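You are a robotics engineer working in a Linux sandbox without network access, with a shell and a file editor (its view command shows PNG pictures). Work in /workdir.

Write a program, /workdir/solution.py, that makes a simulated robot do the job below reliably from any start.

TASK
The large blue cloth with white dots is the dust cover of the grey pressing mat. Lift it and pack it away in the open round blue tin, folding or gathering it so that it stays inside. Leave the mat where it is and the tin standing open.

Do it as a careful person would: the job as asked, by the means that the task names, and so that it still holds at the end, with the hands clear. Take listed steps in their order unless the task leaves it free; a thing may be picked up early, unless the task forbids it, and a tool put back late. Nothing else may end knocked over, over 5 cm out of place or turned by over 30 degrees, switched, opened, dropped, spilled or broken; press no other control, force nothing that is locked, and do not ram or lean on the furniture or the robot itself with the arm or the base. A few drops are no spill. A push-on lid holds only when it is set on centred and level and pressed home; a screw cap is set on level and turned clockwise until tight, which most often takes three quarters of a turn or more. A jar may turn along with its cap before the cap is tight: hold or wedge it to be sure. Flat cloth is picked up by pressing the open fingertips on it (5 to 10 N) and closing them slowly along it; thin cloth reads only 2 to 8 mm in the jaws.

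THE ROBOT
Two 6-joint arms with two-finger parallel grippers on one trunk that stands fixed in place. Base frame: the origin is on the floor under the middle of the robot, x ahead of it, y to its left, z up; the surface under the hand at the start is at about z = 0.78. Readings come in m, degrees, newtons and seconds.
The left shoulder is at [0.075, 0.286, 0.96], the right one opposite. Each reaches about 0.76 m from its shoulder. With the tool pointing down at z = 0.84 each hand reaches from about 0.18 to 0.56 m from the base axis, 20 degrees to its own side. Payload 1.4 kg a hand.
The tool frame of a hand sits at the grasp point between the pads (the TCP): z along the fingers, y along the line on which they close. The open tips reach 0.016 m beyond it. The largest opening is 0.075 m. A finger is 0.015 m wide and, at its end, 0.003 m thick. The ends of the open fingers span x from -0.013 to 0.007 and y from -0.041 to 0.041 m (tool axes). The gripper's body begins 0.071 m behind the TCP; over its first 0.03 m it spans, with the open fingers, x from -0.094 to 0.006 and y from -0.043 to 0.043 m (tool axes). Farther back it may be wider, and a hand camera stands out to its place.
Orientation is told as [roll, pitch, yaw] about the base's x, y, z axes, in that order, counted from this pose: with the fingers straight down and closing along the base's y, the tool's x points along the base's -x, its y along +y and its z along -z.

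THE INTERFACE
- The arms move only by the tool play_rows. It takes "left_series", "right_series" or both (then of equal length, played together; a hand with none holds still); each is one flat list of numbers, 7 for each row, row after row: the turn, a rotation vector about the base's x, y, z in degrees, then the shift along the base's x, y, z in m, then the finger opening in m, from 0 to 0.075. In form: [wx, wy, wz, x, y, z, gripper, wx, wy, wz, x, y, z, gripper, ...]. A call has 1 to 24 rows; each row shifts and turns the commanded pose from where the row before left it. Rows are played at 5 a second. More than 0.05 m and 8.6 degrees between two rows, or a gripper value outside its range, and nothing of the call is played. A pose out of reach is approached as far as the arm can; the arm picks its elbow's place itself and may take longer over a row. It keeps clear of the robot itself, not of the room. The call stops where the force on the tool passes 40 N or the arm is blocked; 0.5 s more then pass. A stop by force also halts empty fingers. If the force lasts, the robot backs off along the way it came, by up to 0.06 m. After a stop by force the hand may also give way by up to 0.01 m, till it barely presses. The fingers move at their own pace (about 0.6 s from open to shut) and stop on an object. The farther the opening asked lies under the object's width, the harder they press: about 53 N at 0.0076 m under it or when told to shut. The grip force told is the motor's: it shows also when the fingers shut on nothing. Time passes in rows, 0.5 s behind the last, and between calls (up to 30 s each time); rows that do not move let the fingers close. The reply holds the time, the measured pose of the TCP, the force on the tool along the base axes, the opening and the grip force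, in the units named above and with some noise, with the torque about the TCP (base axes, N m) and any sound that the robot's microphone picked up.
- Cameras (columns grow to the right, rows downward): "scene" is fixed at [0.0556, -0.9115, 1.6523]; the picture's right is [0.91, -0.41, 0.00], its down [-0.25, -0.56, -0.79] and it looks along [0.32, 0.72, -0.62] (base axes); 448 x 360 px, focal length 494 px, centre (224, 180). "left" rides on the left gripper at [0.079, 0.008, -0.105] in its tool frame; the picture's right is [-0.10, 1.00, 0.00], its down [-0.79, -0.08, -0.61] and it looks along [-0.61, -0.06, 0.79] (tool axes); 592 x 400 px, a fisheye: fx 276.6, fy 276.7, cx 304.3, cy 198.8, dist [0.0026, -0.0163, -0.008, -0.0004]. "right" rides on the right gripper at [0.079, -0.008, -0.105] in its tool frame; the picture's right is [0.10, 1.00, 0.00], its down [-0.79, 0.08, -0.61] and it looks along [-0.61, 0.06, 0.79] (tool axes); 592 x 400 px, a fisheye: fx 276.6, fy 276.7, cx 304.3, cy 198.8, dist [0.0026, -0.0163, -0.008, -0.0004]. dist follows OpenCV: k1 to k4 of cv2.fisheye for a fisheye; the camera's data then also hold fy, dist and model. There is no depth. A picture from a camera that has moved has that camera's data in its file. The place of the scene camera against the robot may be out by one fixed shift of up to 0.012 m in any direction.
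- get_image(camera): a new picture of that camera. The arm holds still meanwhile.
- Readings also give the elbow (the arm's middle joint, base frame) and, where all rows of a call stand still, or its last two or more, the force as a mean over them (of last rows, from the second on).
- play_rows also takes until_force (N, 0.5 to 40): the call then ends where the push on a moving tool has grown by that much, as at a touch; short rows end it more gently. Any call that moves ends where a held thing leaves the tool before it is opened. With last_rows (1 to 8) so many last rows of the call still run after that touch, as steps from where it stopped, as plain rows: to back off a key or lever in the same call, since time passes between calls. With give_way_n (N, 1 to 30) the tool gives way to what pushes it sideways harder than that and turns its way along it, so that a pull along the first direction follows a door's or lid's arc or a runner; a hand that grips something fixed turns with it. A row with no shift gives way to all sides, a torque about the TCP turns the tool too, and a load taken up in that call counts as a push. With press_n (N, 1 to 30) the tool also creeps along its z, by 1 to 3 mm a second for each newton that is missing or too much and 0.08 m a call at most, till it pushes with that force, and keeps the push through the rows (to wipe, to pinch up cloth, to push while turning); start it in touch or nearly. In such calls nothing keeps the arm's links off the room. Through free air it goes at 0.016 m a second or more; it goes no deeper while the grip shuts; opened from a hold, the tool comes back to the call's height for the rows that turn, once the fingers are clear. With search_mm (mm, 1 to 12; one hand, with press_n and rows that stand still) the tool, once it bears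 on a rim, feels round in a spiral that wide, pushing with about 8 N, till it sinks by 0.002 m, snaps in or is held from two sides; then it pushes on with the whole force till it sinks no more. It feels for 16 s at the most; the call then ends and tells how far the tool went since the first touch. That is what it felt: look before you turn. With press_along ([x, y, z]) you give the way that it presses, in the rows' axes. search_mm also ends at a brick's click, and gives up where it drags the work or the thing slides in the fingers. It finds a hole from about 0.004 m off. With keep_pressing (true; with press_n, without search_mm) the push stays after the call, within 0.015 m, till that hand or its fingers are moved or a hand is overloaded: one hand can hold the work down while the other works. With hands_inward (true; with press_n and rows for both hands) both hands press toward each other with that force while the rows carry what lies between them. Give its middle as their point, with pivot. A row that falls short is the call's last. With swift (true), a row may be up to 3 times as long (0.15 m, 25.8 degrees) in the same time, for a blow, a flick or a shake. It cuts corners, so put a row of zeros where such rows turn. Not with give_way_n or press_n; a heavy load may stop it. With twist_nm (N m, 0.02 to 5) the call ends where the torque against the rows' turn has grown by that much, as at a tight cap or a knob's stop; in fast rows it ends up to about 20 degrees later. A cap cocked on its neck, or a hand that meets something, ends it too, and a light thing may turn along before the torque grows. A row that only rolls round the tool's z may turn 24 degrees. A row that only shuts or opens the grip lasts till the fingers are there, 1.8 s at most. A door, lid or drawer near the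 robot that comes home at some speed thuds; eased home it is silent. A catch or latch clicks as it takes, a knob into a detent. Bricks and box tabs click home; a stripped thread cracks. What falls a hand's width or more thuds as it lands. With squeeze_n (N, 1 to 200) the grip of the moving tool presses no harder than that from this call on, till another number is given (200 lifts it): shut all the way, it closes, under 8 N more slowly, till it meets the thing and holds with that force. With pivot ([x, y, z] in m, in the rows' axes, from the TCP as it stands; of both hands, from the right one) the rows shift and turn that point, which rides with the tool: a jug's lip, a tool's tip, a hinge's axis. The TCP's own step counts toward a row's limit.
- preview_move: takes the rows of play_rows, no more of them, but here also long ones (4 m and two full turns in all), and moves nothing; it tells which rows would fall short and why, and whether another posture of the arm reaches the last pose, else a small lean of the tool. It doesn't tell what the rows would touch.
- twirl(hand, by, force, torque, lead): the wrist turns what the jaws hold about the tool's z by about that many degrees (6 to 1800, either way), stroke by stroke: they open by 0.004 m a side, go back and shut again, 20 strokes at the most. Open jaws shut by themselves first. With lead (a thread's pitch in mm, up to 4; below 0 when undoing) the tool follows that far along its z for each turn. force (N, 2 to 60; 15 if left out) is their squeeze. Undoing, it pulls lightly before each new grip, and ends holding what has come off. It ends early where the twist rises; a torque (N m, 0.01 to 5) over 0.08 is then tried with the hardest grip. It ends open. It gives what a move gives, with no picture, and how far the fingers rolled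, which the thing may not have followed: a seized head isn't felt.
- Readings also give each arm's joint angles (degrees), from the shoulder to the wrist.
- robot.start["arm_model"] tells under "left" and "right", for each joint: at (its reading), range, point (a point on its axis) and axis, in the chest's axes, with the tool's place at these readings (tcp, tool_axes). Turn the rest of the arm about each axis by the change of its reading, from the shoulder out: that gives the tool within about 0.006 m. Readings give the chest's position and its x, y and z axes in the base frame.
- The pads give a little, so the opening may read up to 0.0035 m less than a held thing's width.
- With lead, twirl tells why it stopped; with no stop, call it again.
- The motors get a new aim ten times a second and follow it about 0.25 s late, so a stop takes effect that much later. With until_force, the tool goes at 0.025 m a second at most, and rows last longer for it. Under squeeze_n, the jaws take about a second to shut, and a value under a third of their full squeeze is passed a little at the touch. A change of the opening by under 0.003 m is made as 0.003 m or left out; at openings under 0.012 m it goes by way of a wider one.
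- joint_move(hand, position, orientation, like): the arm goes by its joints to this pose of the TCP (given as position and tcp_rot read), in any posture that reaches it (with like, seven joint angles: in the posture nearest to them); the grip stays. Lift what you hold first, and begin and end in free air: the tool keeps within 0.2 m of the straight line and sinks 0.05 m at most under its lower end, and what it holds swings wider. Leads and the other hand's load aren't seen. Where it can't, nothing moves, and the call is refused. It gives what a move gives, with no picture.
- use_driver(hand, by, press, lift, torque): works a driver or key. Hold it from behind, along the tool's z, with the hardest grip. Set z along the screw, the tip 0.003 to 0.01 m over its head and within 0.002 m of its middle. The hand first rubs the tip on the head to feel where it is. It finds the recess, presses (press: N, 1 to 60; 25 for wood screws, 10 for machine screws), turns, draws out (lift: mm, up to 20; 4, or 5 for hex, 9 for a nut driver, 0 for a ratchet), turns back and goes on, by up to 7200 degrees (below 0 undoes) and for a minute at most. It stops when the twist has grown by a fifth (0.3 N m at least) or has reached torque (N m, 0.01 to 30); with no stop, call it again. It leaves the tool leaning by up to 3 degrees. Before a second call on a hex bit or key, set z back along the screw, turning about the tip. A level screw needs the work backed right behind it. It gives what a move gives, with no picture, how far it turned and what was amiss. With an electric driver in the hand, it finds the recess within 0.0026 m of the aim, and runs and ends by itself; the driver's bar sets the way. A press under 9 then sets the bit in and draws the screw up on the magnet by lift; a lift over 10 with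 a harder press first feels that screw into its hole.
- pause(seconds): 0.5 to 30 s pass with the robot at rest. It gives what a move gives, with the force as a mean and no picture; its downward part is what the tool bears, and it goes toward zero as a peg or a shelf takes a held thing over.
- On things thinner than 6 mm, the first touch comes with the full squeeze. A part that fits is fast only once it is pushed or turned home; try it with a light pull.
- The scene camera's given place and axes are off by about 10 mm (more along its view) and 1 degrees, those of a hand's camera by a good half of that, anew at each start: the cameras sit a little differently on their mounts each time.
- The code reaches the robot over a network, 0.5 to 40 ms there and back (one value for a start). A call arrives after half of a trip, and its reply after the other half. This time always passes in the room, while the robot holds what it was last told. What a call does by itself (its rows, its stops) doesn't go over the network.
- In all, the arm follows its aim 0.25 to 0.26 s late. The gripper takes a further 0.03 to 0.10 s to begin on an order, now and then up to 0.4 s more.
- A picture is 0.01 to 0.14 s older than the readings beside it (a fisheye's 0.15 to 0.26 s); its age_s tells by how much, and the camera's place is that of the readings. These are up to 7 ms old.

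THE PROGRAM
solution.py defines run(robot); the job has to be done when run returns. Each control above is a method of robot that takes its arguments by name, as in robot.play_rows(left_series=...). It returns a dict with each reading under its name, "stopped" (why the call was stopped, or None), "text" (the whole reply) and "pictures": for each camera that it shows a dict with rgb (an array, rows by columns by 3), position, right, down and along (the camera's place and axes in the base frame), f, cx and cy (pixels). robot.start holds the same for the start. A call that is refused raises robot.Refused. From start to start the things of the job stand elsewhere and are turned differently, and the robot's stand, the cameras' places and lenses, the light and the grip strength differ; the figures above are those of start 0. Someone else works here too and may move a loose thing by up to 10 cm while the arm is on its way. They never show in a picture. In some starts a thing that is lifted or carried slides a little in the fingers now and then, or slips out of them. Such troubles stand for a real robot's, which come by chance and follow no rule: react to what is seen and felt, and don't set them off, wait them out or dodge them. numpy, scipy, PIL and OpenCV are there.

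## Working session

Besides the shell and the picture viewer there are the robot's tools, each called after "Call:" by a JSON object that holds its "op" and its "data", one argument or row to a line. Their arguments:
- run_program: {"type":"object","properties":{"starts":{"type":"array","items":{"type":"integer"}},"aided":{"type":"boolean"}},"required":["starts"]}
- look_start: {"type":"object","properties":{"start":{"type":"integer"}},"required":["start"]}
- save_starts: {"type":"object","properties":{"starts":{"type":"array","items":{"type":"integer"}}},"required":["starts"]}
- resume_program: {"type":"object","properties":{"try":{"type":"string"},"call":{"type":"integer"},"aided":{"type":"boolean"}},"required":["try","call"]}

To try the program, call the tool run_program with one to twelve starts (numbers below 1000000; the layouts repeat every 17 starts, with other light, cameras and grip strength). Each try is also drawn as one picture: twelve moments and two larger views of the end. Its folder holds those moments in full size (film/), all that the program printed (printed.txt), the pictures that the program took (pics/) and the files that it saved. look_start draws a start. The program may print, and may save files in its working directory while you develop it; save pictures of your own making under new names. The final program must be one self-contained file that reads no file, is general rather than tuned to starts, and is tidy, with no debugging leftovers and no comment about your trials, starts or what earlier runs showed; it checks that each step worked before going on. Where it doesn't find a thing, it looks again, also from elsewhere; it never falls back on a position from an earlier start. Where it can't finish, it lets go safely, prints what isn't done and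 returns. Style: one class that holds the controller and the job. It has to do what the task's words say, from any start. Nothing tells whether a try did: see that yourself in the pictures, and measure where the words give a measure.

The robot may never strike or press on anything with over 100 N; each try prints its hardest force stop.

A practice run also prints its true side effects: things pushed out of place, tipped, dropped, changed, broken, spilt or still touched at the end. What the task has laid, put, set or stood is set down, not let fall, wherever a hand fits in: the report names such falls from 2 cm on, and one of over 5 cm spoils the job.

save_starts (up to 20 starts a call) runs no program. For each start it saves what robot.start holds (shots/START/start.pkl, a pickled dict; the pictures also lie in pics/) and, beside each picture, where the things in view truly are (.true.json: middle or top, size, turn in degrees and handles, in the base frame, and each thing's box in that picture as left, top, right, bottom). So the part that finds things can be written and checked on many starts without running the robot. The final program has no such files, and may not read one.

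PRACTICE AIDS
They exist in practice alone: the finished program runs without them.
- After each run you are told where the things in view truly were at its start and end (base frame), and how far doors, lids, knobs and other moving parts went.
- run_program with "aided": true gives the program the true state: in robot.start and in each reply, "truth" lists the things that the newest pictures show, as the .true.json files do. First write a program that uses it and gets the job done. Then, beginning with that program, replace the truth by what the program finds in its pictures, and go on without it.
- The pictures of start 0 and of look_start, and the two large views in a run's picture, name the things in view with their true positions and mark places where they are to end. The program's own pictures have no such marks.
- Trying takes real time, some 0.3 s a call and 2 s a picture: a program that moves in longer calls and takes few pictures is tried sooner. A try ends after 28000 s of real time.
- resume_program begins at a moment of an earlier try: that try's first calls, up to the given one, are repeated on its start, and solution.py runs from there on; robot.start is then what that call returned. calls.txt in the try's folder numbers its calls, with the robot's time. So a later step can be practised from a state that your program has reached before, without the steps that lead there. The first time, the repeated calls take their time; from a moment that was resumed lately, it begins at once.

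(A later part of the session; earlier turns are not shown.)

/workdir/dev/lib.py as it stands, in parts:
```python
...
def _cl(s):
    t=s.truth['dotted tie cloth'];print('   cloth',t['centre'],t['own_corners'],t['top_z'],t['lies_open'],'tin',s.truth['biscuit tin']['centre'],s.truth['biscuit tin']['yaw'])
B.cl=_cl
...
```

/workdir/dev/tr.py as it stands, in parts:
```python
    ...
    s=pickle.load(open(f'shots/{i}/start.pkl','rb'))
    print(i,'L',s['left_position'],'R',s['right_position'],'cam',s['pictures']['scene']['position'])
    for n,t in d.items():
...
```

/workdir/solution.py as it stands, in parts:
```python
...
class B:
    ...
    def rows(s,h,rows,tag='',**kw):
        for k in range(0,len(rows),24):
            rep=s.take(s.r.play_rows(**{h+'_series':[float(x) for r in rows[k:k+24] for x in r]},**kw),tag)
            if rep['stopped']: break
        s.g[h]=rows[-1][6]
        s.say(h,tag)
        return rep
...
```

View /workdir/dev/sheet_right.png

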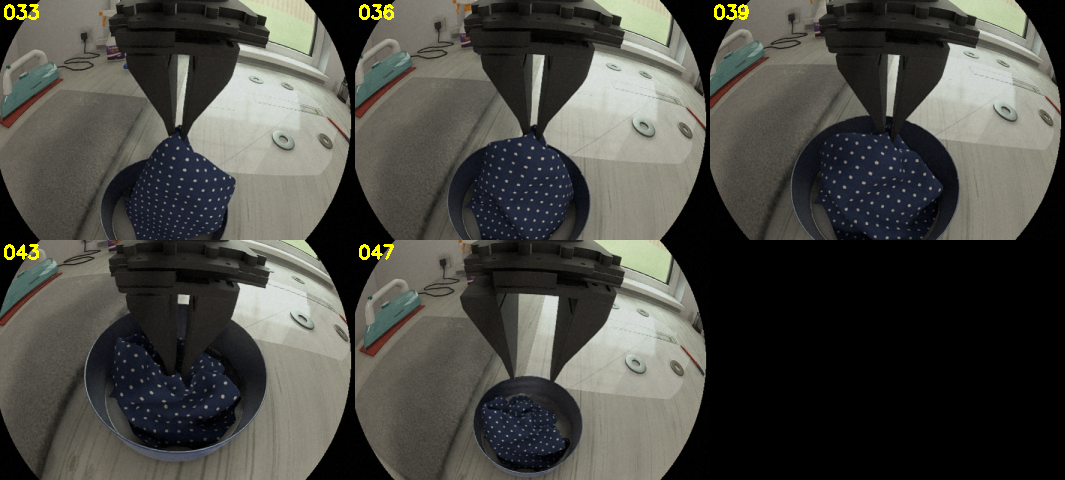

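Call:
{"op": "save_starts", "data": {
  "starts": [17,18,19,20,21,22,23,24,25,26,27,28,29,30,31,32,33]
}}

```text
shots/17: start.pkl, pics/000_scene.true.json, pics/000_right.true.json, pics/000_left.true.json
shots/18: start.pkl, pics/000_scene.true.json, pics/000_right.true.json, pics/000_left.true.json
shots/19: start.pkl, pics/000_scene.true.json, pics/000_right.true.json, pics/000_left.true.json
shots/20: start.pkl, pics/000_scene.true.json, pics/000_right.true.json, pics/000_left.true.json
shots/21: start.pkl, pics/000_scene.true.json, pics/000_right.true.json, pics/000_left.true.json
shots/22: start.pkl, pics/000_scene.true.json, pics/000_right.true.json, pics/000_left.true.json
shots/23: start.pkl, pics/000_scene.true.json, pics/000_right.true.json, pics/000_left.true.json
shots/24: start.pkl, pics/000_scene.true.json, pics/000_right.true.json, pics/000_left.true.json
shots/25: start.pkl, pics/000_scene.true.json, pics/000_right.true.json, pics/000_left.true.json
shots/26: start.pkl, pics/000_scene.true.json, pics/000_right.true.json, pics/000_left.true.json
shots/27: start.pkl, pics/000_scene.true.json, pics/000_right.true.json, pics/000_left.true.json
shots/28: start.pkl, pics/000_scene.true.json, pics/000_right.true.json, pics/000_left.true.json
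shots/29: start.pkl, pics/000_scene.true.json, pics/000_right.true.json, pics/000_left.true.json
shots/30: start.pkl, pics/000_scene.true.json, pics/000_right.true.json, pics/000_left.true.json
shots/31: start.pkl, pics/000_scene.true.json, pics/000_right.true.json, pics/000_left.true.json
shots/32: start.pkl, pics/000_scene.true.json, pics/000_right.true.json, pics/000_left.true.json
shots/33: start.pkl, pics/000_scene.true.json, pics/000_right.true.json, pics/000_left.true.json
```

```bash
cd /workdir; cat > dev/vis.py <<'E'
import numpy as np, cv2, pickle, json
def project(cam,P):
    d=np.asarray(P,float)-np.asarray(cam['position'])
    x,y,z=d@np.asarray(cam['right']),d@np.asarray(cam['down']),d@np.asarray(cam['along'])
    if cam.get('model')=='fisheye':
        r=np.hypot(x,y)+1e-12;t=np.arctan2(r,z);k=cam['dist'];t2=t*t
        s=t*(1+t2*(k[0]+t2*(k[1]+t2*(k[2]+t2*k[3]))))/r
        return np.stack([cam['cx']+cam['f']*s*x,cam['cy']+cam['fy']*s*y],-1)
    return np.stack([cam['cx']+cam['f']*x/z,cam['cy']+cam['f']*y/z],-1)
def load(i):
    s=pickle.load(open(f'/workdir/shots/{i}/start.pkl','rb'));d={}
    for cam in ('scene','left','right'):
        for t in json.load(open(f'/workdir/shots/{i}/pics/000_{cam}.true.json'))['things']: d[t['name']]=t
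    return s,d
def circ(c,z,r=0.068,n=60):
    a=np.linspace(0,2*np.pi,n);return np.c_[c[0]+r*np.cos(a),c[1]+r*np.sin(a),np.full(n,z)]
def grid(ims,n):
    ims=list(ims)
    while len(ims)%n: ims.append(np.zeros_like(ims[0]))
    return np.vstack([np.hstack(ims[j:j+n]) for j in range(0,len(ims),n)])
def crop(cam,c,half,out,lines=(),im=None):
    im=cam['rgb'] if im is None else im
    u=project(cam,c);s=out/(2*half)
    M=np.array([[s,0,out/2-s*u[0]],[0,s,out/2-s*u[1]]])
    o=cv2.warpAffine(np.ascontiguousarray(im[:,:,::-1]),M,(out,out),flags=cv2.INTER_CUBIC)
    for L,col in lines:
        q=L if L.shape[1]==2 else project(cam,L)
        q=q*s+M[:,2]
        for p in q: cv2.circle(o,(int(p[0]),int(p[1])),1,col,-1)
    return o
E
cat > dev/v1.py <<'E'
from vis import *
ims=[]
for cam,half in (('right',75),('scene',60)):
  for i in range(17,33):
    s,d=load(i);c=s['pictures'][cam];t=d['biscuit tin']['centre']
    o=crop(c,t,half,190,[(circ(t,0.83,n=30),(0,255,255))]);cv2.putText(o,str(i),(3,15),0,0.5,(0,0,255),2);ims.append(o)
cv2.imwrite('/workdir/dev/o.png',grid(ims,8))
E
cd dev; python3 v1.py; python3 - <<'E'
from vis import *
for i in range(17):
    a,b=load(i)[1],load(i+17)[1]
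    print(i,a['biscuit tin']['centre'],b['biscuit tin']['centre'],a['dotted tie cloth']['centre'],b['dotted tie cloth']['centre'],load(i+17)[0]['pictures']['scene']['position'])
E
```

```text
0 [0.44, -0.302, 0.805] [0.44, -0.302, 0.805] [0.525, 0.077, 0.793] [0.525, 0.077, 0.793] [0.8095 0.3825 1.3918]
1 [0.457, -0.3, 0.805] [0.457, -0.3, 0.805] [0.574, 0.027, 0.793] [0.574, 0.027, 0.793] [1.0697 0.0243 1.389 ]
2 [0.479, -0.26, 0.805] [0.479, -0.26, 0.805] [0.575, 0.077, 0.793] [0.575, 0.077, 0.793] [1.0718 0.2338 1.4249]
3 [0.446, -0.392, 0.805] [0.446, -0.392, 0.805] [0.574, 0.027, 0.793] [0.574, 0.027, 0.793] [ 0.988  -0.2311  1.5372]
4 [0.509, -0.251, 0.805] [0.509, -0.251, 0.805] [0.574, 0.027, 0.793] [0.574, 0.027, 0.793] [ 1.0484 -0.0059  1.4164]
5 [0.428, -0.312, 0.805] [0.428, -0.312, 0.805] [0.524, 0.027, 0.793] [0.524, 0.027, 0.793] [1.0068 0.0945 1.3721]
6 [0.516, -0.251, 0.805] [0.516, -0.251, 0.805] [0.574, 0.027, 0.793] [0.574, 0.027, 0.793] [ 1.1098 -0.0943  1.3626]
7 [0.539, -0.36, 0.805] [0.539, -0.36, 0.805] [0.574, 0.027, 0.793] [0.574, 0.027, 0.793] [1.1128 0.2381 1.4534]
8 [0.441, -0.316, 0.805] [0.441, -0.316, 0.805] [0.574, 0.027, 0.793] [0.574, 0.027, 0.793] [0.9032 0.0355 1.5602]
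9 [0.499, -0.192, 0.805] [0.499, -0.192, 0.805] [0.575, 0.077, 0.793] [0.575, 0.077, 0.793] [ 1.0007 -0.1638  1.4868]
10 [0.429, -0.336, 0.805] [0.429, -0.336, 0.805] [0.525, 0.077, 0.793] [0.525, 0.077, 0.793] [0.8826 0.0251 1.5729]
11 [0.529, -0.27, 0.805] [0.529, -0.27, 0.805] [0.574, -0.023, 0.793] [0.574, -0.023, 0.793] [1.1006 0.026  1.3462]
12 [0.51, -0.213, 0.805] [0.51, -0.213, 0.805] [0.575, 0.077, 0.793] [0.575, 0.077, 0.793] [ 0.9263 -0.2958  1.5314]
13 [0.426, -0.399, 0.805] [0.426, -0.399, 0.805] [0.574, -0.023, 0.793] [0.574, -0.022, 0.793] [ 0.6482 -0.7448  1.4746]
14 [0.481, -0.411, 0.805] [0.481, -0.411, 0.805] [0.574, -0.022, 0.793] [0.574, -0.022, 0.793] [0.2896 0.3802 1.6656]
15 [0.459, -0.356, 0.805] [0.459, -0.356, 0.805] [0.524, 0.027, 0.793] [0.524, 0.027, 0.793] [0.8802 0.2769 1.5863]
16 [0.455, -0.251, 0.805] [0.455, -0.251, 0.805] [0.575, 0.077, 0.793] [0.575, 0.077, 0.793] [ 1.0499 -0.1842  1.4476]
```

View /workdir/dev/o.png

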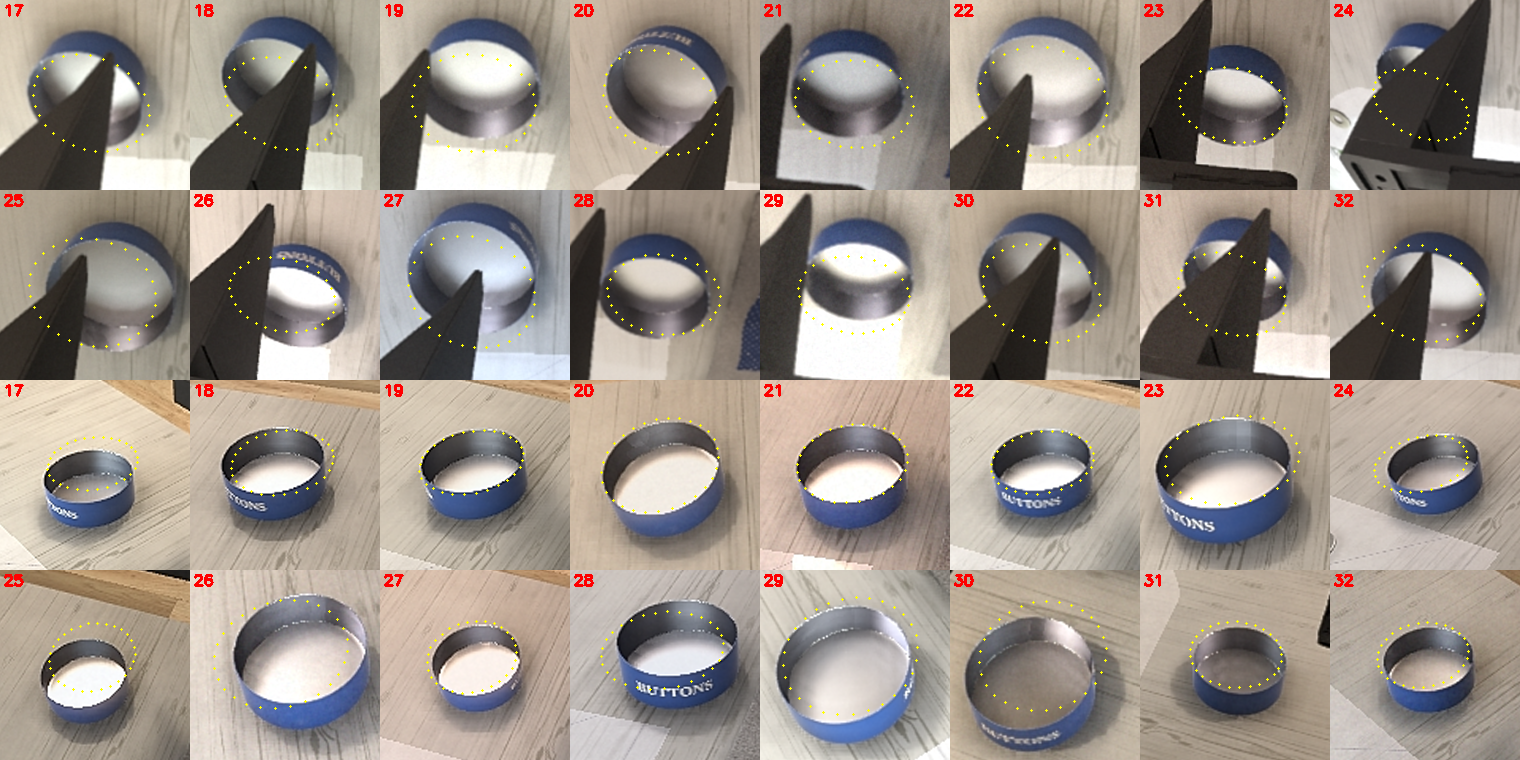

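```bash
cd /workdir; cat > dev/e3.py <<'E'
import numpy as np, cv2, pickle
from scipy.spatial.transform import Rotation
np.set_printoptions(precision=4,suppress=True,linewidth=160)
TABLE=0.78
DOWN=np.diag([-1.,1,-1])
ARM_BASE={'left':np.array([0.06,0.3]),'right':np.array([0.06,-0.3])}
def least_tilt(r,z,roll=0.):
    off=0.044*np.cos(np.radians(roll))
    t=np.arange(-20,75,0.25);a=np.radians(t)
    wr=r-0.02-0.24*np.sin(a)+off*np.cos(a); wz=z-0.96+0.24*np.cos(a)+off*np.sin(a)
    d=np.hypot(wr,wz);l1,l2=0.264,0.2523
    fore=np.degrees(np.arctan2(wz,wr)-np.arccos(np.clip((d*d+l2*l2-l1*l1)/(2*d*l2),-1,1)))
    ok=(d<0.503)&(76.2+fore-t<84)
    return t[np.argmax(ok)] if ok.any() else t[-1]
class Job:
    def __init__(s,robot):
        s.robot=robot;s.state=dict(robot.start);s.log=[];s.truth={};s.take(robot.start,'start')
        s.aim={h:s.measured(h) for h in ARM_BASE};s.grip={h:0.075 for h in ARM_BASE};s.att={h:(0,0) for h in ARM_BASE}
    def take(s,rep,tag):
        s.state.update(rep)
        for t in rep.get('truth',[]): s.truth[t['name']]=t
        s.log.append((tag,dict(s.state,pictures=rep['pictures'],truth=dict(s.truth))));return rep
    def measured(s,h):
        return np.array(s.state[h+'_position']),Rotation.from_euler('xyz',s.state[h+'_tcp_rot'],degrees=True).as_matrix()@DOWN
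    def attitude(s,h,p,tilt,roll):
        d=p[:2]-ARM_BASE[h];r=np.linalg.norm(d)
        az=np.degrees(np.arctan2(d[1],d[0])+np.arcsin(0.044*np.sin(np.radians(roll))/r))
        tilt=max(tilt,least_tilt(r,p[2],roll))
        return Rotation.from_euler('ZYZ',[az,-tilt,roll],degrees=True).as_matrix()@DOWN
    def play(s,h,rows,tag,**kw):
        for k in range(0,len(rows),24):
            rep=s.take(s.robot.play_rows(**{h+'_series':[float(x) for r in rows[k:k+24] for x in r]},**kw),tag)
            bad=rep['stopped'] or 'out of reach' in rep['text']
            if bad: print('  !!',rep['text'].split('\n')[-1]);s.aim[h]=s.measured(h);break
        st=s.state
        print(f"{tag:8s} t={st['t']:.1f} p={np.array(st[h+'_position'])} e={(np.array(st[h+'_position'])-s.aim[h][0])*1000} rot={st[h+'_tcp_rot']} F={st[h+'_contact_force']} op={st[h+'_opening']} ff={st[h+'_finger_force']}")
    def follow(s,h,way,tag,step=0.04,hold=0):
        p,R=s.aim[h];rows=[]
        for q,tilt,roll in way:
            q=np.array(q,float);Q=s.attitude(h,q,tilt,roll)
            d=q-p;w=Rotation.from_matrix(Q@R.T).as_rotvec(degrees=True)
            n=int(max(1,np.ceil(np.linalg.norm(d)/step),np.ceil(np.linalg.norm(w)/8.4)))
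            rows+=[[*(w/n),*(d/n),s.grip[h]]]*n;p,R=q,Q
        rows+=[[0]*6+[s.grip[h]]]*hold
        s.aim[h]=(p,R);s.att[h]=(tilt,roll);s.play(h,rows,tag)
    def move(s,h,p,tilt=0,roll=0,tag='move',step=0.04,hold=0):
        p0=s.aim[h][0];t0,r0=s.att[h];p=np.array(p,float)
        n=int(max(1,np.ceil(np.linalg.norm(p-p0)/step),np.ceil(abs(roll-r0)/7),np.ceil(abs(tilt-t0)/6)))
        s.follow(h,[(p0+(p-p0)*k,t0+(tilt-t0)*k,r0+(roll-r0)*k) for k in np.arange(1,n+1)/n],tag,0.049,hold)
    def pic(s,tag,*cams):
        for c in cams: s.take(s.robot.get_image(camera=c),'pic:'+tag)
    def tin(s): return np.array(s.truth['biscuit tin']['centre'][:2])
    def cl(s):
        t=s.truth['dotted tie cloth'];c=np.array(t['own_corners'])
        print('   cloth',t['centre'],'top',t['top_z'],'corner r',np.linalg.norm(c[:,:2]-s.tin(),axis=1).round(3),'z',c[:,2],'tin',s.tin(),s.truth['biscuit tin']['yaw'])
    def run(s):
        h='right';s.cl()
        s.move('left',[0.30,0.27,1.0],25,-40,'park')
        s.move(h,[0.38,-0.19,1.03],20,0,'survey',hold=1);s.pic('survey',h,'left','scene');s.cl()
        s.move(h,[*s.tin(),0.9],15,0,'tinview',hold=1);s.pic('tinview',h);s.cl()
        c=np.array(s.truth['dotted tie cloth']['centre'][:2]);u=c-ARM_BASE[h];r=np.linalg.norm(u);u/=r
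        s.move(h,[*(ARM_BASE[h]+u*(r-0.1)),0.97],28,0,'clothview',hold=1);s.pic('clothview',h);s.cl()
        c=np.array(s.truth['dotted tie cloth']['centre'][:2]);u=c-ARM_BASE[h];r=np.linalg.norm(u);u/=r
        g=ARM_BASE[h]+u*min(r-0.012,0.615)
        tilt=least_tilt(np.linalg.norm(g-ARM_BASE[h]),0.82)
        s.move(h,[*g,0.85],tilt,0,'above',hold=1);s.pic('above',h);s.cl()
        s.move(h,[*g,0.775],tilt,0,'press',step=0.015,hold=2)
        s.grip[h]=0
        s.play(h,[[0]*6+[x] for x in (0.065,0.055,0.045,0.035,0.025,0.015,0,0)],'pinch');s.pic('pinched',h);s.cl()
        s.move(h,[*(g-0.02*u),0.88],tilt,0,'lift',step=0.02)
        v=(g-s.tin());v/=np.linalg.norm(v)
        s.move(h,[*(s.tin()+0.17*v),1.03],25,0,'preplace',step=0.03,hold=1);s.pic('preplace',h,'left','scene');s.cl()
        s.move(h,[*s.tin(),1.04],20,0,'over',step=0.025,hold=1);s.pic('over',h,'left');s.cl()
        s.move(h,[*s.tin(),0.985],10,0,'lower',step=0.015);s.pic('lower',h,'left');s.cl()
        N=12;zs=[0.985,0.95,0.915,0.885,0.855]
        for k in range(4):
            t=s.tin();way=[]
            for i in range(1,N+1):
                a=2*np.pi*i/N;r=0.035*(min(1,i/4) if k==0 else 1)
                way.append(([t[0]+r*np.cos(a),t[1]+r*np.sin(a),zs[k]+(zs[k+1]-zs[k])*i/N],5,0))
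            s.follow(h,way,'helix');s.pic('helix',h);s.cl()
        s.move(h,[*s.tin(),0.81],5,0,'set',step=0.012)
        s.grip[h]=0.03;s.play(h,[[0]*6+[0.03]]*2,'open')
        s.move(h,[*s.tin(),0.92],5,0,'up',step=0.025,hold=1);s.pic('final',h,'left','scene');s.cl()
        for roll in (70,-70):
            s.move(h,[*s.tin(),0.93],5,roll,'roll',hold=1);s.pic('final',h)
        s.cl()
def run(robot):
    j=Job(robot)
    try: j.run()
    finally: pickle.dump(j.log,open('log.pkl','wb'))
    print('\n'*5+'.'*1500)
E
sed -i "s/    print('\\\\n'\*5+'.'\*1500)//" dev/e3.py; tail -3 dev/e3.py; cp dev/e3.py solution.py
```

```text
    try: j.run()
    finally: pickle.dump(j.log,open('log.pkl','wb'))
```

Call:
{"op": "run_program", "data": {
  "starts": [2,3,9,14],
  "aided": true
}}

```text
start 2: the program ran to its end; ended at 66 s after 43 calls; force stops 0; side effects: none; picture: runs/006_start2/film.png
truly, at the start (base frame, m): dotted tie cloth middle [0.575, 0.077, 0.793], its own corners [[0.425, 0.194, 0.793], [0.429, -0.029, 0.793], [0.709, -0.028, 0.793], [0.706, 0.194, 0.796]], 100% lying open; biscuit tin middle [0.479, -0.26, 0.805], turned 31.0 degrees; paper ball middle [0.325, 0.39, 0.792], turned -38.0 degrees; pressing mat middle [0.59, 0.08, 0.786], turned -90.0 degrees
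truly, at the end (base frame, m): dotted tie cloth middle [0.481, -0.268, 0.8], its own corners [[0.46, -0.209, 0.786], [0.461, -0.269, 0.787], [0.49, -0.309, 0.784], [0.498, -0.218, 0.785]], 19% lying open; biscuit tin middle [0.479, -0.26, 0.805], turned 31.0 degrees; paper ball middle [0.325, 0.39, 0.792], turned -38.0 degrees; paper ball middle [0.396, 0.462, 0.789], turned -83.0 degrees; steel washer middle [0.719, -0.39, 0.782], turned 120.0 degrees; pressing mat middle [0.59, 0.08, 0.786], turned -90.0 degrees; steel washer middle [0.739, -0.556, 0.782], turned 50.0 degrees
truly, parts that move: iron heat dial turns from 0 (shut) to 270 (open) degrees: 0 at the start, 0 to 0 on the way, 0 at the end

   cloth [0.521, -0.083, 0.945] top 1.025 corner r [0.217 0.164 0.161 0.246] z [0.869 0.891 0.841 0.87 ] tin [ 0.479 -0.26 ] 31.0
over     t=35.8 p=[ 0.4817 -0.2606  1.0361] e=[ 2.7 -0.6 -3.9] rot=[-0.3, -19.9, 5.5] F=[10.6, 2.0, 4.8] op=0.0062 ff=8.9
   cloth [0.482, -0.254, 0.955] top 1.037 corner r [0.055 0.076 0.014 0.077] z [0.884 0.906 0.85  0.879] tin [ 0.479 -0.26 ] 31.0
lower    t=37.2 p=[ 0.4798 -0.2604  0.9875] e=[ 0.8 -0.4  2.5] rot=[-0.3, -10.7, 5.5] F=[-5.2, -0.7, -1.7] op=0.0062 ff=8.5
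   cloth [0.475, -0.258, 0.905] top 0.988 corner r [0.053 0.078 0.027 0.062] z [0.835 0.858 0.802 0.823] tin [ 0.479 -0.26 ] 31.0
helix    t=40.1 p=[ 0.5125 -0.2632  0.9531] e=[-1.5 -3.2  3.1] rot=[-0.1, -8.2, 4.8] F=[1.3, -0.7, 1.1] op=0.0062 ff=8.8
   cloth [0.502, -0.26, 0.869] top 0.953 corner r [0.055 0.031 0.029 0.059] z [0.8   0.819 0.785 0.79 ] tin [ 0.479 -0.26 ] 31.0
helix    t=43.2 p=[ 0.5151 -0.2621  0.9186] e=[ 1.1 -2.1  3.6] rot=[0.0, -5.5, 4.9] F=[9.4, 0.2, 2.9] op=0.0062 ff=8.3
   cloth [0.502, -0.262, 0.838] top 0.918 corner r [0.049 0.033 0.046 0.056] z [0.785 0.785 0.789 0.785] tin [ 0.479 -0.26 ] 31.0
helix    t=46.2 p=[ 0.514  -0.2623  0.8891] e=[ 0.  -2.3  4.1] rot=[0.0, -5.0, 4.9] F=[-8.7, 0.0, -2.1] op=0.0062 ff=9.1
   cloth [0.499, -0.266, 0.819] top 0.889 corner r [0.05  0.021 0.047 0.049] z [0.796 0.789 0.785 0.785] tin [ 0.479 -0.26 ] 31.0
helix    t=49.1 p=[ 0.514  -0.2621  0.8585] e=[ 0.  -2.1  3.5] rot=[0.0, -5.4, 4.9] F=[-14.1, -2.4, -2.0] op=0.0062 ff=9.0
   cloth [0.493, -0.267, 0.807] top 0.862 corner r [0.048 0.021 0.047 0.049] z [0.785 0.79  0.784 0.785] tin [ 0.479 -0.26 ] 31.0
set      t=50.6 p=[ 0.4816 -0.2624  0.8085] e=[ 2.6 -2.4 -1.5] rot=[0.0, -4.8, 5.3] F=[8.5, 0.1, -0.8] op=0.0062 ff=8.9
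open     t=56.8 p=[ 0.4818 -0.2631  0.8084] e=[ 2.8 -3.1 -1.6] rot=[0.0, -4.8, 5.2] F=[0.6, -0.4, 0.0] op=0.0304 ff=0.0
up       t=58.5 p=[ 0.4784 -0.2624  0.9124] e=[-0.6 -2.4 -7.6] rot=[0.0, -4.0, 5.3] F=[-1.9, -0.4, -2.1] op=0.0304 ff=0.0
   cloth [0.481, -0.268, 0.8] top 0.844 corner r [0.054 0.02  0.05  0.046] z [0.786 0.787 0.784 0.785] tin [ 0.479 -0.26 ] 31.0
roll     t=61.2 p=[ 0.48   -0.2616  0.926 ] e=[ 1.  -1.6 -4. ] rot=[-4.2, -1.6, 80.9] F=[9.2, 1.1, 1.6] op=0.0304 ff=0.1
roll     t=66.0 p=[ 0.4797 -0.2584  0.9265] e=[ 0.7  1.6 -3.5] rot=[4.1, -1.6, -69.5] F=[5.6, 0.7, 1.3] op=0.0304 ff=0.1
   cloth [0.481, -0.268, 0.8] top 0.844 corner r [0.054 0.02  0.05  0.046] z [0.786 0.787 0.784 0.785] tin [ 0.479 -0.26 ] 31.0

start 3: the program ran to its end; ended at 50 s after 43 calls; force stops 0; side effects: none; picture: runs/006_start3/film.png
truly, at the start (base frame, m): dotted tie cloth middle [0.574, 0.027, 0.793], its own corners [[0.425, 0.144, 0.793], [0.429, -0.079, 0.793], [0.709, -0.078, 0.793], [0.705, 0.144, 0.796]], 100% lying open; biscuit tin middle [0.446, -0.392, 0.805], turned -86.0 degrees; paper ball middle [0.325, 0.34, 0.792], turned -38.0 degrees; paper ball middle [0.396, 0.412, 0.789], turned -83.0 degrees
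truly, at the end (base frame, m): dotted tie cloth middle [0.443, -0.387, 0.801], its own corners [[0.403, -0.435, 0.803], [0.405, -0.383, 0.794], [0.415, -0.371, 0.786], [0.448, -0.376, 0.785]], 19% lying open; biscuit tin middle [0.446, -0.392, 0.805], turned -86.0 degrees; paper ball middle [0.325, 0.34, 0.792], turned -38.0 degrees; paper ball middle [0.396, 0.412, 0.789], turned -83.0 degrees; steel washer middle [0.719, -0.44, 0.782], turned 120.0 degrees; steel washer middle [0.739, -0.606, 0.782], turned 50.0 degrees; pressing mat middle [0.59, 0.03, 0.786], turned -90.0 degrees
truly, parts that move: iron heat dial turns from 0 (shut) to 270 (open) degrees: 0 at the start, 0 to 0 on the way, 0 at the end
] top 1.036 corner r [0.148 0.17  0.198 0.211] z [0.863 0.89  0.873 0.873] tin [ 0.446 -0.392] -86.0
over     t=23.5 p=[ 0.4474 -0.3919  1.0367] e=[ 1.4  0.1 -3.3] rot=[-0.2, -19.8, -13.0] F=[0.6, 0.2, -1.1] op=0.0021 ff=52.5
   cloth [0.444, -0.389, 0.968] top 1.049 corner r [0.053 0.056 0.026 0.058] z [0.879 0.903 0.885 0.884] tin [ 0.446 -0.392] -86.0
lower    t=25.0 p=[ 0.4467 -0.3921  0.9882] e=[ 0.7 -0.1  3.2] rot=[0.0, -10.6, -13.0] F=[-8.5, 2.5, -5.0] op=0.0021 ff=52.8
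   cloth [0.437, -0.393, 0.918] top 1.001 corner r [0.076 0.066 0.017 0.05 ] z [0.839 0.858 0.834 0.828] tin [ 0.446 -0.392] -86.0
helix    t=28.0 p=[ 0.4813 -0.392   0.9538] e=[0.3 0.  3.8] rot=[0.1, -5.5, -12.0] F=[6.6, -1.4, 2.3] op=0.0021 ff=52.9
   cloth [0.466, -0.399, 0.885] top 0.967 corner r [0.073 0.031 0.026 0.042] z [0.825 0.824 0.799 0.798] tin [ 0.446 -0.392] -86.0
helix    t=31.1 p=[ 0.4804 -0.392   0.92  ] e=[-0.6  0.   5. ] rot=[0.1, -5.7, -12.1] F=[-8.1, 1.8, -1.3] op=0.0021 ff=53.2
   cloth [0.465, -0.393, 0.851] top 0.933 corner r [0.052 0.028 0.023 0.031] z [0.785 0.788 0.785 0.786] tin [ 0.446 -0.392] -86.0
helix    t=34.1 p=[ 0.4813 -0.3925  0.8876] e=[ 0.3 -0.5  2.6] rot=[0.0, -5.2, -12.0] F=[-7.4, 1.9, -3.1] op=0.0021 ff=52.9
   cloth [0.46, -0.391, 0.824] top 0.901 corner r [0.063 0.043 0.036 0.019] z [0.801 0.787 0.785 0.786] tin [ 0.446 -0.392] -86.0
helix    t=37.1 p=[ 0.4797 -0.3931  0.8582] e=[-1.3 -1.1  3.2] rot=[0.0, -5.3, -12.2] F=[-3.9, -0.2, 0.5] op=0.0021 ff=52.8
   cloth [0.456, -0.389, 0.811] top 0.872 corner r [0.064 0.041 0.037 0.019] z [0.801 0.794 0.785 0.784] tin [ 0.446 -0.392] -86.0
set      t=38.7 p=[ 0.4481 -0.3926  0.8111] e=[ 2.1 -0.6  1.1] rot=[0.0, -5.1, -13.1] F=[6.2, -1.0, -0.1] op=0.0021 ff=53.0
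open     t=40.2 p=[ 0.4484 -0.3919  0.8108] e=[2.4 0.1 0.8] rot=[0.0, -5.1, -13.0] F=[-0.4, 0.0, -0.5] op=0.0301 ff=0.1
up       t=42.0 p=[ 0.4456 -0.3909  0.9109] e=[-0.4  1.1 -9.1] rot=[0.0, -4.1, -13.2] F=[0.0, 0.2, -1.2] op=0.0301 ff=0.1
   cloth [0.443, -0.387, 0.801] top 0.842 corner r [0.061 0.042 0.037 0.016] z [0.803 0.794 0.786 0.785] tin [ 0.446 -0.392] -86.0
roll     t=44.8 p=[ 0.4466 -0.394   0.9268] e=[ 0.6 -2.  -3.2] rot=[-4.0, -1.5, 62.3] F=[5.0, -1.5, 0.4] op=0.0301 ff=0.1
roll     t=49.6 p=[ 0.4466 -0.3917  0.9265] e=[ 0.6  0.3 -3.5] rot=[3.9, -1.6, -88.7] F=[4.2, -0.9, 0.8] op=0.0301 ff=0.0
   cloth [0.443, -0.387, 0.801] top 0.842 corner r [0.061 0.042 0.037 0.016] z [0.803 0.794 0.786 0.785] tin [ 0.446 -0.392] -86.0

start 9: the program ran to its end; ended at 62 s after 43 calls; force stops 0; side effects: none; picture: runs/006_start9/film.png
truly, at the start (base frame, m): dotted tie cloth middle [0.575, 0.077, 0.793], its own corners [[0.425, 0.194, 0.793], [0.429, -0.029, 0.793], [0.709, -0.028, 0.793], [0.706, 0.194, 0.796]], 100% lying open; biscuit tin middle [0.499, -0.192, 0.805], turned -105.0 degrees; paper ball middle [0.325, 0.39, 0.792], turned -38.0 degrees; pressing mat middle [0.59, 0.08, 0.786], turned -90.0 degrees
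truly, at the end (base frame, m): dotted tie cloth middle [0.493, -0.207, 0.801], its own corners [[0.441, -0.194, 0.786], [0.454, -0.228, 0.784], [0.466, -0.246, 0.79], [0.52, -0.142, 0.787]], 17% lying open; biscuit tin middle [0.499, -0.192, 0.805], turned -105.0 degrees; paper ball middle [0.325, 0.39, 0.792], turned -38.0 degrees; paper ball middle [0.396, 0.462, 0.789], turned -83.0 degrees; pressing mat middle [0.59, 0.08, 0.786], turned -90.0 degrees; steel washer middle [0.719, -0.39, 0.782], turned 120.0 degrees
truly, parts that move: iron heat dial turns from 0 (shut) to 270 (open) degrees: 0 at the start, 0 to 0 on the way, 0 at the end
 top 1.009 corner r [0.192 0.116 0.13  0.226] z [0.823 0.872 0.873 0.838] tin [ 0.499 -0.192] -105.0
over     t=31.7 p=[ 0.5121 -0.1883  1.0383] e=[13.1  3.7 -1.7] rot=[0.2, -23.5, 14.3] F=[6.0, 0.8, 2.0] op=0.0022 ff=51.1
   cloth [0.514, -0.19, 0.947] top 1.029 corner r [0.019 0.035 0.043 0.079] z [0.838 0.896 0.886 0.856] tin [ 0.499 -0.192] -105.0
lower    t=33.3 p=[ 0.526  -0.1857  0.9906] e=[27.   6.3  5.6] rot=[0.1, -19.0, 14.2] F=[5.0, 1.9, -0.6] op=0.0022 ff=51.0
   cloth [0.526, -0.19, 0.902] top 0.984 corner r [0.023 0.031 0.049 0.095] z [0.793 0.852 0.84  0.818] tin [ 0.499 -0.192] -105.0
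helix    t=36.3 p=[ 0.5336 -0.194   0.9513] e=[-0.4 -2.   1.3] rot=[0.0, -15.3, 12.8] F=[5.4, 1.4, 1.4] op=0.0022 ff=51.1
   cloth [0.52, -0.208, 0.865] top 0.947 corner r [0.014 0.069 0.052 0.064] z [0.786 0.829 0.82  0.785] tin [ 0.499 -0.192] -105.0
helix    t=39.3 p=[ 0.5301 -0.1929  0.9148] e=[-3.9 -0.9 -0.2] rot=[-0.1, -10.9, 13.0] F=[4.8, 0.6, 0.9] op=0.0022 ff=51.0
   cloth [0.507, -0.206, 0.832] top 0.911 corner r [0.048 0.063 0.058 0.063] z [0.789 0.788 0.785 0.785] tin [ 0.499 -0.192] -105.0
helix    t=42.3 p=[ 0.5351 -0.1922  0.8887] e=[ 1.1 -0.2  3.7] rot=[-0.1, -9.7, 12.9] F=[1.8, -0.9, 0.4] op=0.0022 ff=51.2
   cloth [0.504, -0.21, 0.816] top 0.879 corner r [0.056 0.054 0.063 0.061] z [0.788 0.784 0.785 0.786] tin [ 0.499 -0.192] -105.0
helix    t=45.3 p=[ 0.5378 -0.1939  0.8616] e=[ 3.8 -1.9  6.6] rot=[-0.1, -8.2, 13.0] F=[-14.2, -3.6, -2.4] op=0.0022 ff=50.9
   cloth [0.502, -0.206, 0.807] top 0.856 corner r [0.057 0.059 0.064 0.061] z [0.785 0.784 0.786 0.787] tin [ 0.499 -0.192] -105.0
set      t=46.9 p=[ 0.5013 -0.1935  0.808 ] e=[ 2.3 -1.5 -2. ] rot=[0.0, -4.8, 13.8] F=[8.5, 1.7, -0.6] op=0.0022 ff=51.3
open     t=52.7 p=[ 0.502  -0.1933  0.8089] e=[ 3.  -1.3 -1.1] rot=[0.0, -4.9, 13.8] F=[6.8, 2.0, 0.0] op=0.0304 ff=0.1
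up       t=54.5 p=[ 0.5103 -0.1907  0.9248] e=[11.3  1.3  4.8] rot=[0.0, -8.5, 13.8] F=[-11.9, -3.7, -4.4] op=0.0304 ff=0.1
   cloth [0.493, -0.207, 0.801] top 0.853 corner r [0.058 0.058 0.063 0.054] z [0.786 0.784 0.79  0.787] tin [ 0.499 -0.192] -105.0
roll     t=57.4 p=[ 0.4978 -0.1933  0.9263] e=[-1.2 -1.3 -3.7] rot=[-3.9, -1.4, 88.7] F=[7.0, 1.3, 1.3] op=0.0304 ff=0.0
roll     t=62.1 p=[ 0.4967 -0.1909  0.925 ] e=[-2.3  1.1 -5. ] rot=[3.6, -1.3, -61.1] F=[5.2, 1.2, 0.8] op=0.0304 ff=0.2
   cloth [0.493, -0.207, 0.801] top 0.853 corner r [0.058 0.058 0.063 0.054] z [0.786 0.784 0.79  0.787] tin [ 0.499 -0.192] -105.0

start 14: the program ran to its end; ended at 59 s after 43 calls; force stops 0; side effects: none; picture: runs/006_start14/film.png
truly, at the start (base frame, m): dotted tie cloth middle [0.574, -0.022, 0.793], its own corners [[0.425, 0.094, 0.793], [0.429, -0.129, 0.793], [0.709, -0.127, 0.793], [0.705, 0.094, 0.796]], 100% lying open; biscuit tin middle [0.481, -0.411, 0.805], turned 40.0 degrees; paper ball middle [0.324, 0.29, 0.792], turned -38.0 degrees; paper ball middle [0.395, 0.362, 0.789], turned -83.0 degrees
truly, at the end (base frame, m): dotted tie cloth middle [0.475, -0.411, 0.8], its own corners [[0.444, -0.362, 0.786], [0.453, -0.447, 0.787], [0.44, -0.43, 0.793], [0.488, -0.386, 0.785]], 18% lying open; biscuit tin middle [0.481, -0.411, 0.805], turned 40.0 degrees; paper ball middle [0.324, 0.29, 0.792], turned -38.0 degrees; paper ball middle [0.395, 0.362, 0.789], turned -83.0 degrees; steel washer middle [0.719, -0.49, 0.782], turned 120.0 degrees; steel washer middle [0.739, -0.656, 0.782], turned 50.0 degrees; pressing mat middle [0.59, -0.02, 0.786], turned -90.0 degrees; paper pattern middle [0.887, -0.473, 0.78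], its own corners [[0.973, -0.791, 0.786], [1.144, -0.232, 0.78], [0.62, -0.244, 0.78], [0.824, -0.804, 0.78]], 100% lying open
truly, parts that move: iron heat dial turns from 0 (shut) to 270 (open) degrees: 0 at the start, 0 to 0 on the way, 0 at the end
h [0.519, -0.239, 0.955] top 1.03 corner r [0.226 0.135 0.143 0.223] z [0.869 0.885 0.88  0.881] tin [ 0.481 -0.411] 40.0
over     t=32.9 p=[ 0.4814 -0.4109  1.043 ] e=[0.4 0.1 3. ] rot=[-0.1, -20.5, -14.4] F=[-3.1, 0.9, -1.4] op=0.002 ff=57.1
   cloth [0.482, -0.407, 0.976] top 1.053 corner r [0.061 0.061 0.049 0.048] z [0.891 0.908 0.9   0.9  ] tin [ 0.481 -0.411] 40.0
lower    t=34.3 p=[ 0.4808 -0.4111  0.9884] e=[-0.2 -0.1  3.4] rot=[0.0, -10.4, -14.5] F=[-7.3, 2.7, -4.5] op=0.002 ff=56.8
   cloth [0.478, -0.409, 0.92] top 1.0 corner r [0.063 0.061 0.05  0.035] z [0.839 0.856 0.842 0.837] tin [ 0.481 -0.411] 40.0
helix    t=37.4 p=[ 0.5163 -0.4114  0.9545] e=[ 0.3 -0.4  4.5] rot=[-0.1, -11.8, -13.3] F=[-7.0, 2.4, -2.0] op=0.002 ff=56.6
   cloth [0.512, -0.411, 0.886] top 0.965 corner r [0.059 0.027 0.048 0.038] z [0.804 0.82  0.812 0.808] tin [ 0.481 -0.411] 40.0
helix    t=40.4 p=[ 0.5165 -0.4117  0.9205] e=[ 0.5 -0.7  5.5] rot=[-0.1, -7.8, -13.4] F=[0.8, -1.1, 0.6] op=0.002 ff=56.7
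   cloth [0.506, -0.415, 0.852] top 0.932 corner r [0.058 0.044 0.026 0.023] z [0.785 0.79  0.79  0.785] tin [ 0.481 -0.411] 40.0
helix    t=43.4 p=[ 0.5156 -0.4105  0.8903] e=[-0.4  0.5  5.3] rot=[0.0, -5.2, -13.4] F=[-5.1, -0.5, 0.2] op=0.002 ff=57.3
   cloth [0.502, -0.416, 0.827] top 0.902 corner r [0.052 0.032 0.008 0.018] z [0.792 0.786 0.794 0.79 ] tin [ 0.481 -0.411] 40.0
helix    t=46.4 p=[ 0.5181 -0.4118  0.8606] e=[ 2.1 -0.8  5.6] rot=[-0.1, -5.3, -13.4] F=[-8.8, 1.4, -0.7] op=0.002 ff=57.1
   cloth [0.496, -0.416, 0.811] top 0.872 corner r [0.052 0.037 0.018 0.023] z [0.785 0.785 0.793 0.789] tin [ 0.481 -0.411] 40.0
set      t=47.9 p=[ 0.4862 -0.4092  0.8098] e=[ 5.2  1.8 -0.2] rot=[0.0, -5.4, -14.3] F=[10.0, -3.3, 1.0] op=0.002 ff=57.2
open     t=49.5 p=[ 0.4862 -0.4087  0.8095] e=[ 5.2  2.3 -0.5] rot=[0.0, -5.3, -14.1] F=[0.1, 0.5, -0.8] op=0.03 ff=0.0
up       t=51.3 p=[ 0.4805 -0.4093  0.9113] e=[-0.5  1.7 -8.7] rot=[0.0, -3.6, -14.5] F=[-0.2, 0.9, -2.5] op=0.03 ff=0.0
   cloth [0.475, -0.411, 0.8] top 0.842 corner r [0.061 0.046 0.045 0.026] z [0.786 0.787 0.793 0.785] tin [ 0.481 -0.411] 40.0
roll     t=54.1 p=[ 0.4814 -0.4125  0.9251] e=[ 0.4 -1.5 -4.9] rot=[-4.0, -1.4, 60.4] F=[6.1, -1.8, 0.8] op=0.03 ff=0.0
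roll     t=59.0 p=[ 0.4829 -0.4097  0.9261] e=[ 1.9  1.3 -3.9] rot=[4.0, -1.4, -89.9] F=[2.7, -0.4, 0.2] op=0.03 ff=0.0
   cloth [0.475, -0.411, 0.8] top 0.842 corner r [0.061 0.046 0.045 0.026] z [0.786 0.787 0.793 0.785] tin [ 0.481 -0.411] 40.0
```

```bash
cd /workdir; for s in 2 9 14; do head -22 runs/006_start$s/printed.txt | grep -v "^   cloth" | cut -c1-170; done; grep -h "!!" runs/006*/printed.txt | cut -c1-200
cat > dev/tags.py <<'E'
import sys,pickle,glob,cv2,numpy as np
sys.path.insert(0,'/workdir/dev')
from vis import grid
pat,sel,sc,n=sys.argv[1],sys.argv[2].split(','),float(sys.argv[3]),int(sys.argv[4])
ims=[]
for d in sorted(sum((glob.glob('/workdir/runs/'+p) for p in pat.split(',')),[])):
    for i,(tag,r) in enumerate(pickle.load(open(d+'/log.pkl','rb'))):
        for cam,p in r['pictures'].items():
            if f'{tag[4:]}/{cam}' in sel or f'*/{cam}' in sel and i:
                im=p['rgb'][:,:,::-1]
                if cam!='scene': im=im[::-1,::-1]
                else: im=np.pad(im,((20,20),(72,72),(0,0)))
                im=cv2.resize(im,None,fx=sc,fy=sc,interpolation=cv2.INTER_AREA)
                cv2.putText(im,f"{d.split('start')[-1]} {i} {tag[4:]}",(3,14),0,0.5,(0,255,255),1);ims.append(im)
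cv2.imwrite('/workdir/dev/o.png',grid(ims,n))
E
python3 dev/tags.py '006*' survey/right,tinview/right,clothview/right,preplace/right,over/left 0.55 5
```

```text
park     t=2.8 p=[0.2995 0.2699 1.0004] e=[-0.5 -0.1  0.4] rot=[16.5, -18.8, -56.5] F=[3.2, -1.9, 3.1] op=0.0749 ff=0.0
survey   t=4.9 p=[ 0.3759 -0.1888  1.0292] e=[-4.1  1.2 -0.8] rot=[0.1, -19.4, 18.9] F=[-2.9, -0.5, -2.7] op=0.0749 ff=0.1
tinview  t=6.7 p=[ 0.4748 -0.2593  0.9018] e=[-4.2  0.7  1.8] rot=[-0.1, -14.6, 5.5] F=[-6.3, -0.7, -1.6] op=0.0749 ff=0.0
clothview t=9.0 p=[0.4938 0.0169 0.9752] e=[-0.5097 -1.0316  5.2   ] rot=[0.2, -29.4, 36.1] F=[-6.9, -5.9, -3.3] op=0.0749 ff=0.1
above    t=10.5 p=[0.5545 0.0637 0.8559] e=[-1.7452  0.4292  5.9   ] rot=[0.0, -35.5, 36.3] F=[-6.2, -5.0, 0.4] op=0.0749 ff=0.1
press    t=12.5 p=[0.565  0.0711 0.8062] e=[ 8.7548  7.8292 31.2   ] rot=[0.2, -38.0, 36.1] F=[0.1, -1.2, 5.8] op=0.0749 ff=0.0
pinch    t=29.6 p=[0.5682 0.0764 0.8054] e=[11.9548 13.1292 30.4   ] rot=[1.0, -39.3, 35.9] F=[-4.2, -1.8, 3.9] op=0.0065 ff=10.6
lift     t=31.3 p=[0.5373 0.0509 0.8653] e=[ -2.8072  -0.5571 -14.7   ] rot=[0.7, -33.0, 35.9] F=[0.5, -0.1, -3.3] op=0.0065 ff=8.8
preplace t=33.6 p=[ 0.5198 -0.0937  1.0233] e=[ 1.2909  0.9548 -6.7   ] rot=[0.0, -29.1, 24.3] F=[0.7, 1.3, -1.3] op=0.0065 ff=8.7
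over     t=35.8 p=[ 0.4817 -0.2606  1.0361] e=[ 2.7 -0.6 -3.9] rot=[-0.3, -19.9, 5.5] F=[10.6, 2.0, 4.8] op=0.0062 ff=8.9
lower    t=37.2 p=[ 0.4798 -0.2604  0.9875] e=[ 0.8 -0.4  2.5] rot=[-0.3, -10.7, 5.5] F=[-5.2, -0.7, -1.7] op=0.0062 ff=8.5
helix    t=40.1 p=[ 0.5125 -0.2632  0.9531] e=[-1.5 -3.2  3.1] rot=[-0.1, -8.2, 4.8] F=[1.3, -0.7, 1.1] op=0.0062 ff=8.8
park     t=2.8 p=[0.3001 0.2703 1.0018] e=[0.1 0.3 1.8] rot=[16.8, -18.7, -56.5] F=[0.4, -2.7, 1.8] op=0.0749 ff=0.1
survey   t=4.9 p=[ 0.3791 -0.1887  1.0275] e=[-0.9  1.3 -2.5] rot=[-0.3, -19.3, 19.3] F=[2.1, 0.6, 0.5] op=0.0749 ff=0.0
tinview  t=6.8 p=[ 0.4974 -0.1906  0.903 ] e=[-1.6  1.4  3. ] rot=[-0.2, -15.7, 14.1] F=[-6.1, -0.8, -1.6] op=0.0749 ff=0.1
clothview t=8.9 p=[0.4938 0.0174 0.971 ] e=[-0.5097 -0.5316  1.    ] rot=[0.1, -29.0, 35.9] F=[-11.1, -7.2, -5.5] op=0.0749 ff=0.0
above    t=10.5 p=[0.5555 0.0627 0.85  ] e=[-0.7452 -0.5708  0.    ] rot=[-0.2, -35.6, 36.1] F=[-2.0, -1.9, 0.3] op=0.0749 ff=0.0
press    t=12.5 p=[0.5655 0.0736 0.8258] e=[ 9.2548 10.3292 50.8   ] rot=[1.3, -38.4, 35.9] F=[0.3, -0.7, 11.6] op=0.0749 ff=0.0
pinch    t=25.6 p=[0.57   0.0844 0.8267] e=[13.7548 21.1292 51.7   ] rot=[1.9, -41.1, 36.1] F=[0.9, 1.0, 9.2] op=0.0022 ff=51.1
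lift     t=27.4 p=[0.5372 0.0541 0.868 ] e=[ -2.9072   2.6429 -12.    ] rot=[0.8, -33.6, 36.2] F=[8.5, 6.5, -1.2] op=0.0022 ff=50.9
preplace t=29.4 p=[ 0.5359 -0.0239  1.0273] e=[-0.2991  2.2198 -2.7   ] rot=[0.0, -38.7, 30.4] F=[9.0, 6.2, 4.6] op=0.0022 ff=51.1
over     t=31.7 p=[ 0.5121 -0.1883  1.0383] e=[13.1  3.7 -1.7] rot=[0.2, -23.5, 14.3] F=[6.0, 0.8, 2.0] op=0.0022 ff=51.1
lower    t=33.3 p=[ 0.526  -0.1857  0.9906] e=[27.   6.3  5.6] rot=[0.1, -19.0, 14.2] F=[5.0, 1.9, -0.6] op=0.0022 ff=51.0
helix    t=36.3 p=[ 0.5336 -0.194   0.9513] e=[-0.4 -2.   1.3] rot=[0.0, -15.3, 12.8] F=[5.4, 1.4, 1.4] op=0.0022 ff=51.1
park     t=3.0 p=[0.2997 0.2706 1.0008] e=[-0.3  0.6  0.8] rot=[16.3, -18.6, -55.8] F=[2.6, 0.6, 2.4] op=0.075 ff=0.1
survey   t=4.7 p=[ 0.3774 -0.191   1.0283] e=[-2.6 -1.  -1.7] rot=[0.2, -19.5, 18.7] F=[-3.9, -2.6, -2.3] op=0.075 ff=0.0
tinview  t=7.0 p=[ 0.4795 -0.4091  0.9014] e=[-1.5  1.9  1.4] rot=[0.0, -15.0, -14.8] F=[-9.3, 2.3, -1.9] op=0.075 ff=0.0
clothview t=9.7 p=[ 0.4858 -0.0692  0.9716] e=[-0.241   0.3732  1.6   ] rot=[0.3, -28.4, 28.3] F=[-8.9, -6.0, -4.0] op=0.075 ff=0.1
above    t=11.3 p=[ 0.5605 -0.0298  0.8549] e=[-2.9449 -2.0912  4.9   ] rot=[0.0, -26.1, 28.2] F=[-7.7, -3.7, -0.6] op=0.075 ff=0.0
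press    t=13.3 p=[ 0.5691 -0.0239  0.8087] e=[ 5.6551  3.8088 33.7   ] rot=[0.7, -26.5, 28.1] F=[4.9, 1.7, 10.5] op=0.075 ff=0.0
pinch    t=26.3 p=[ 0.5781 -0.0186  0.8085] e=[14.6551  9.1088 33.5   ] rot=[0.7, -29.3, 28.3] F=[6.3, 2.8, 8.2] op=0.002 ff=57.1
lift     t=28.1 p=[ 0.5442 -0.0376  0.8684] e=[ -1.6531  -0.3766 -11.6   ] rot=[0.4, -23.2, 28.4] F=[-0.8, 0.1, -3.6] op=0.002 ff=57.2
preplace t=30.6 p=[ 0.5183 -0.2454  1.0203] e=[ 1.5511 -0.5987 -9.7   ] rot=[-0.3, -24.0, 7.4] F=[1.1, 0.2, -1.6] op=0.002 ff=56.9
over     t=32.9 p=[ 0.4814 -0.4109  1.043 ] e=[0.4 0.1 3. ] rot=[-0.1, -20.5, -14.4] F=[-3.1, 0.9, -1.4] op=0.002 ff=57.1
lower    t=34.3 p=[ 0.4808 -0.4111  0.9884] e=[-0.2 -0.1  3.4] rot=[0.0, -10.4, -14.5] F=[-7.3, 2.7, -4.5] op=0.002 ff=56.8
helix    t=37.4 p=[ 0.5163 -0.4114  0.9545] e=[ 0.3 -0.4  4.5] rot=[-0.1, -11.8, -13.3] F=[-7.0, 2.4, -2.0] op=0.002 ff=56.6
```

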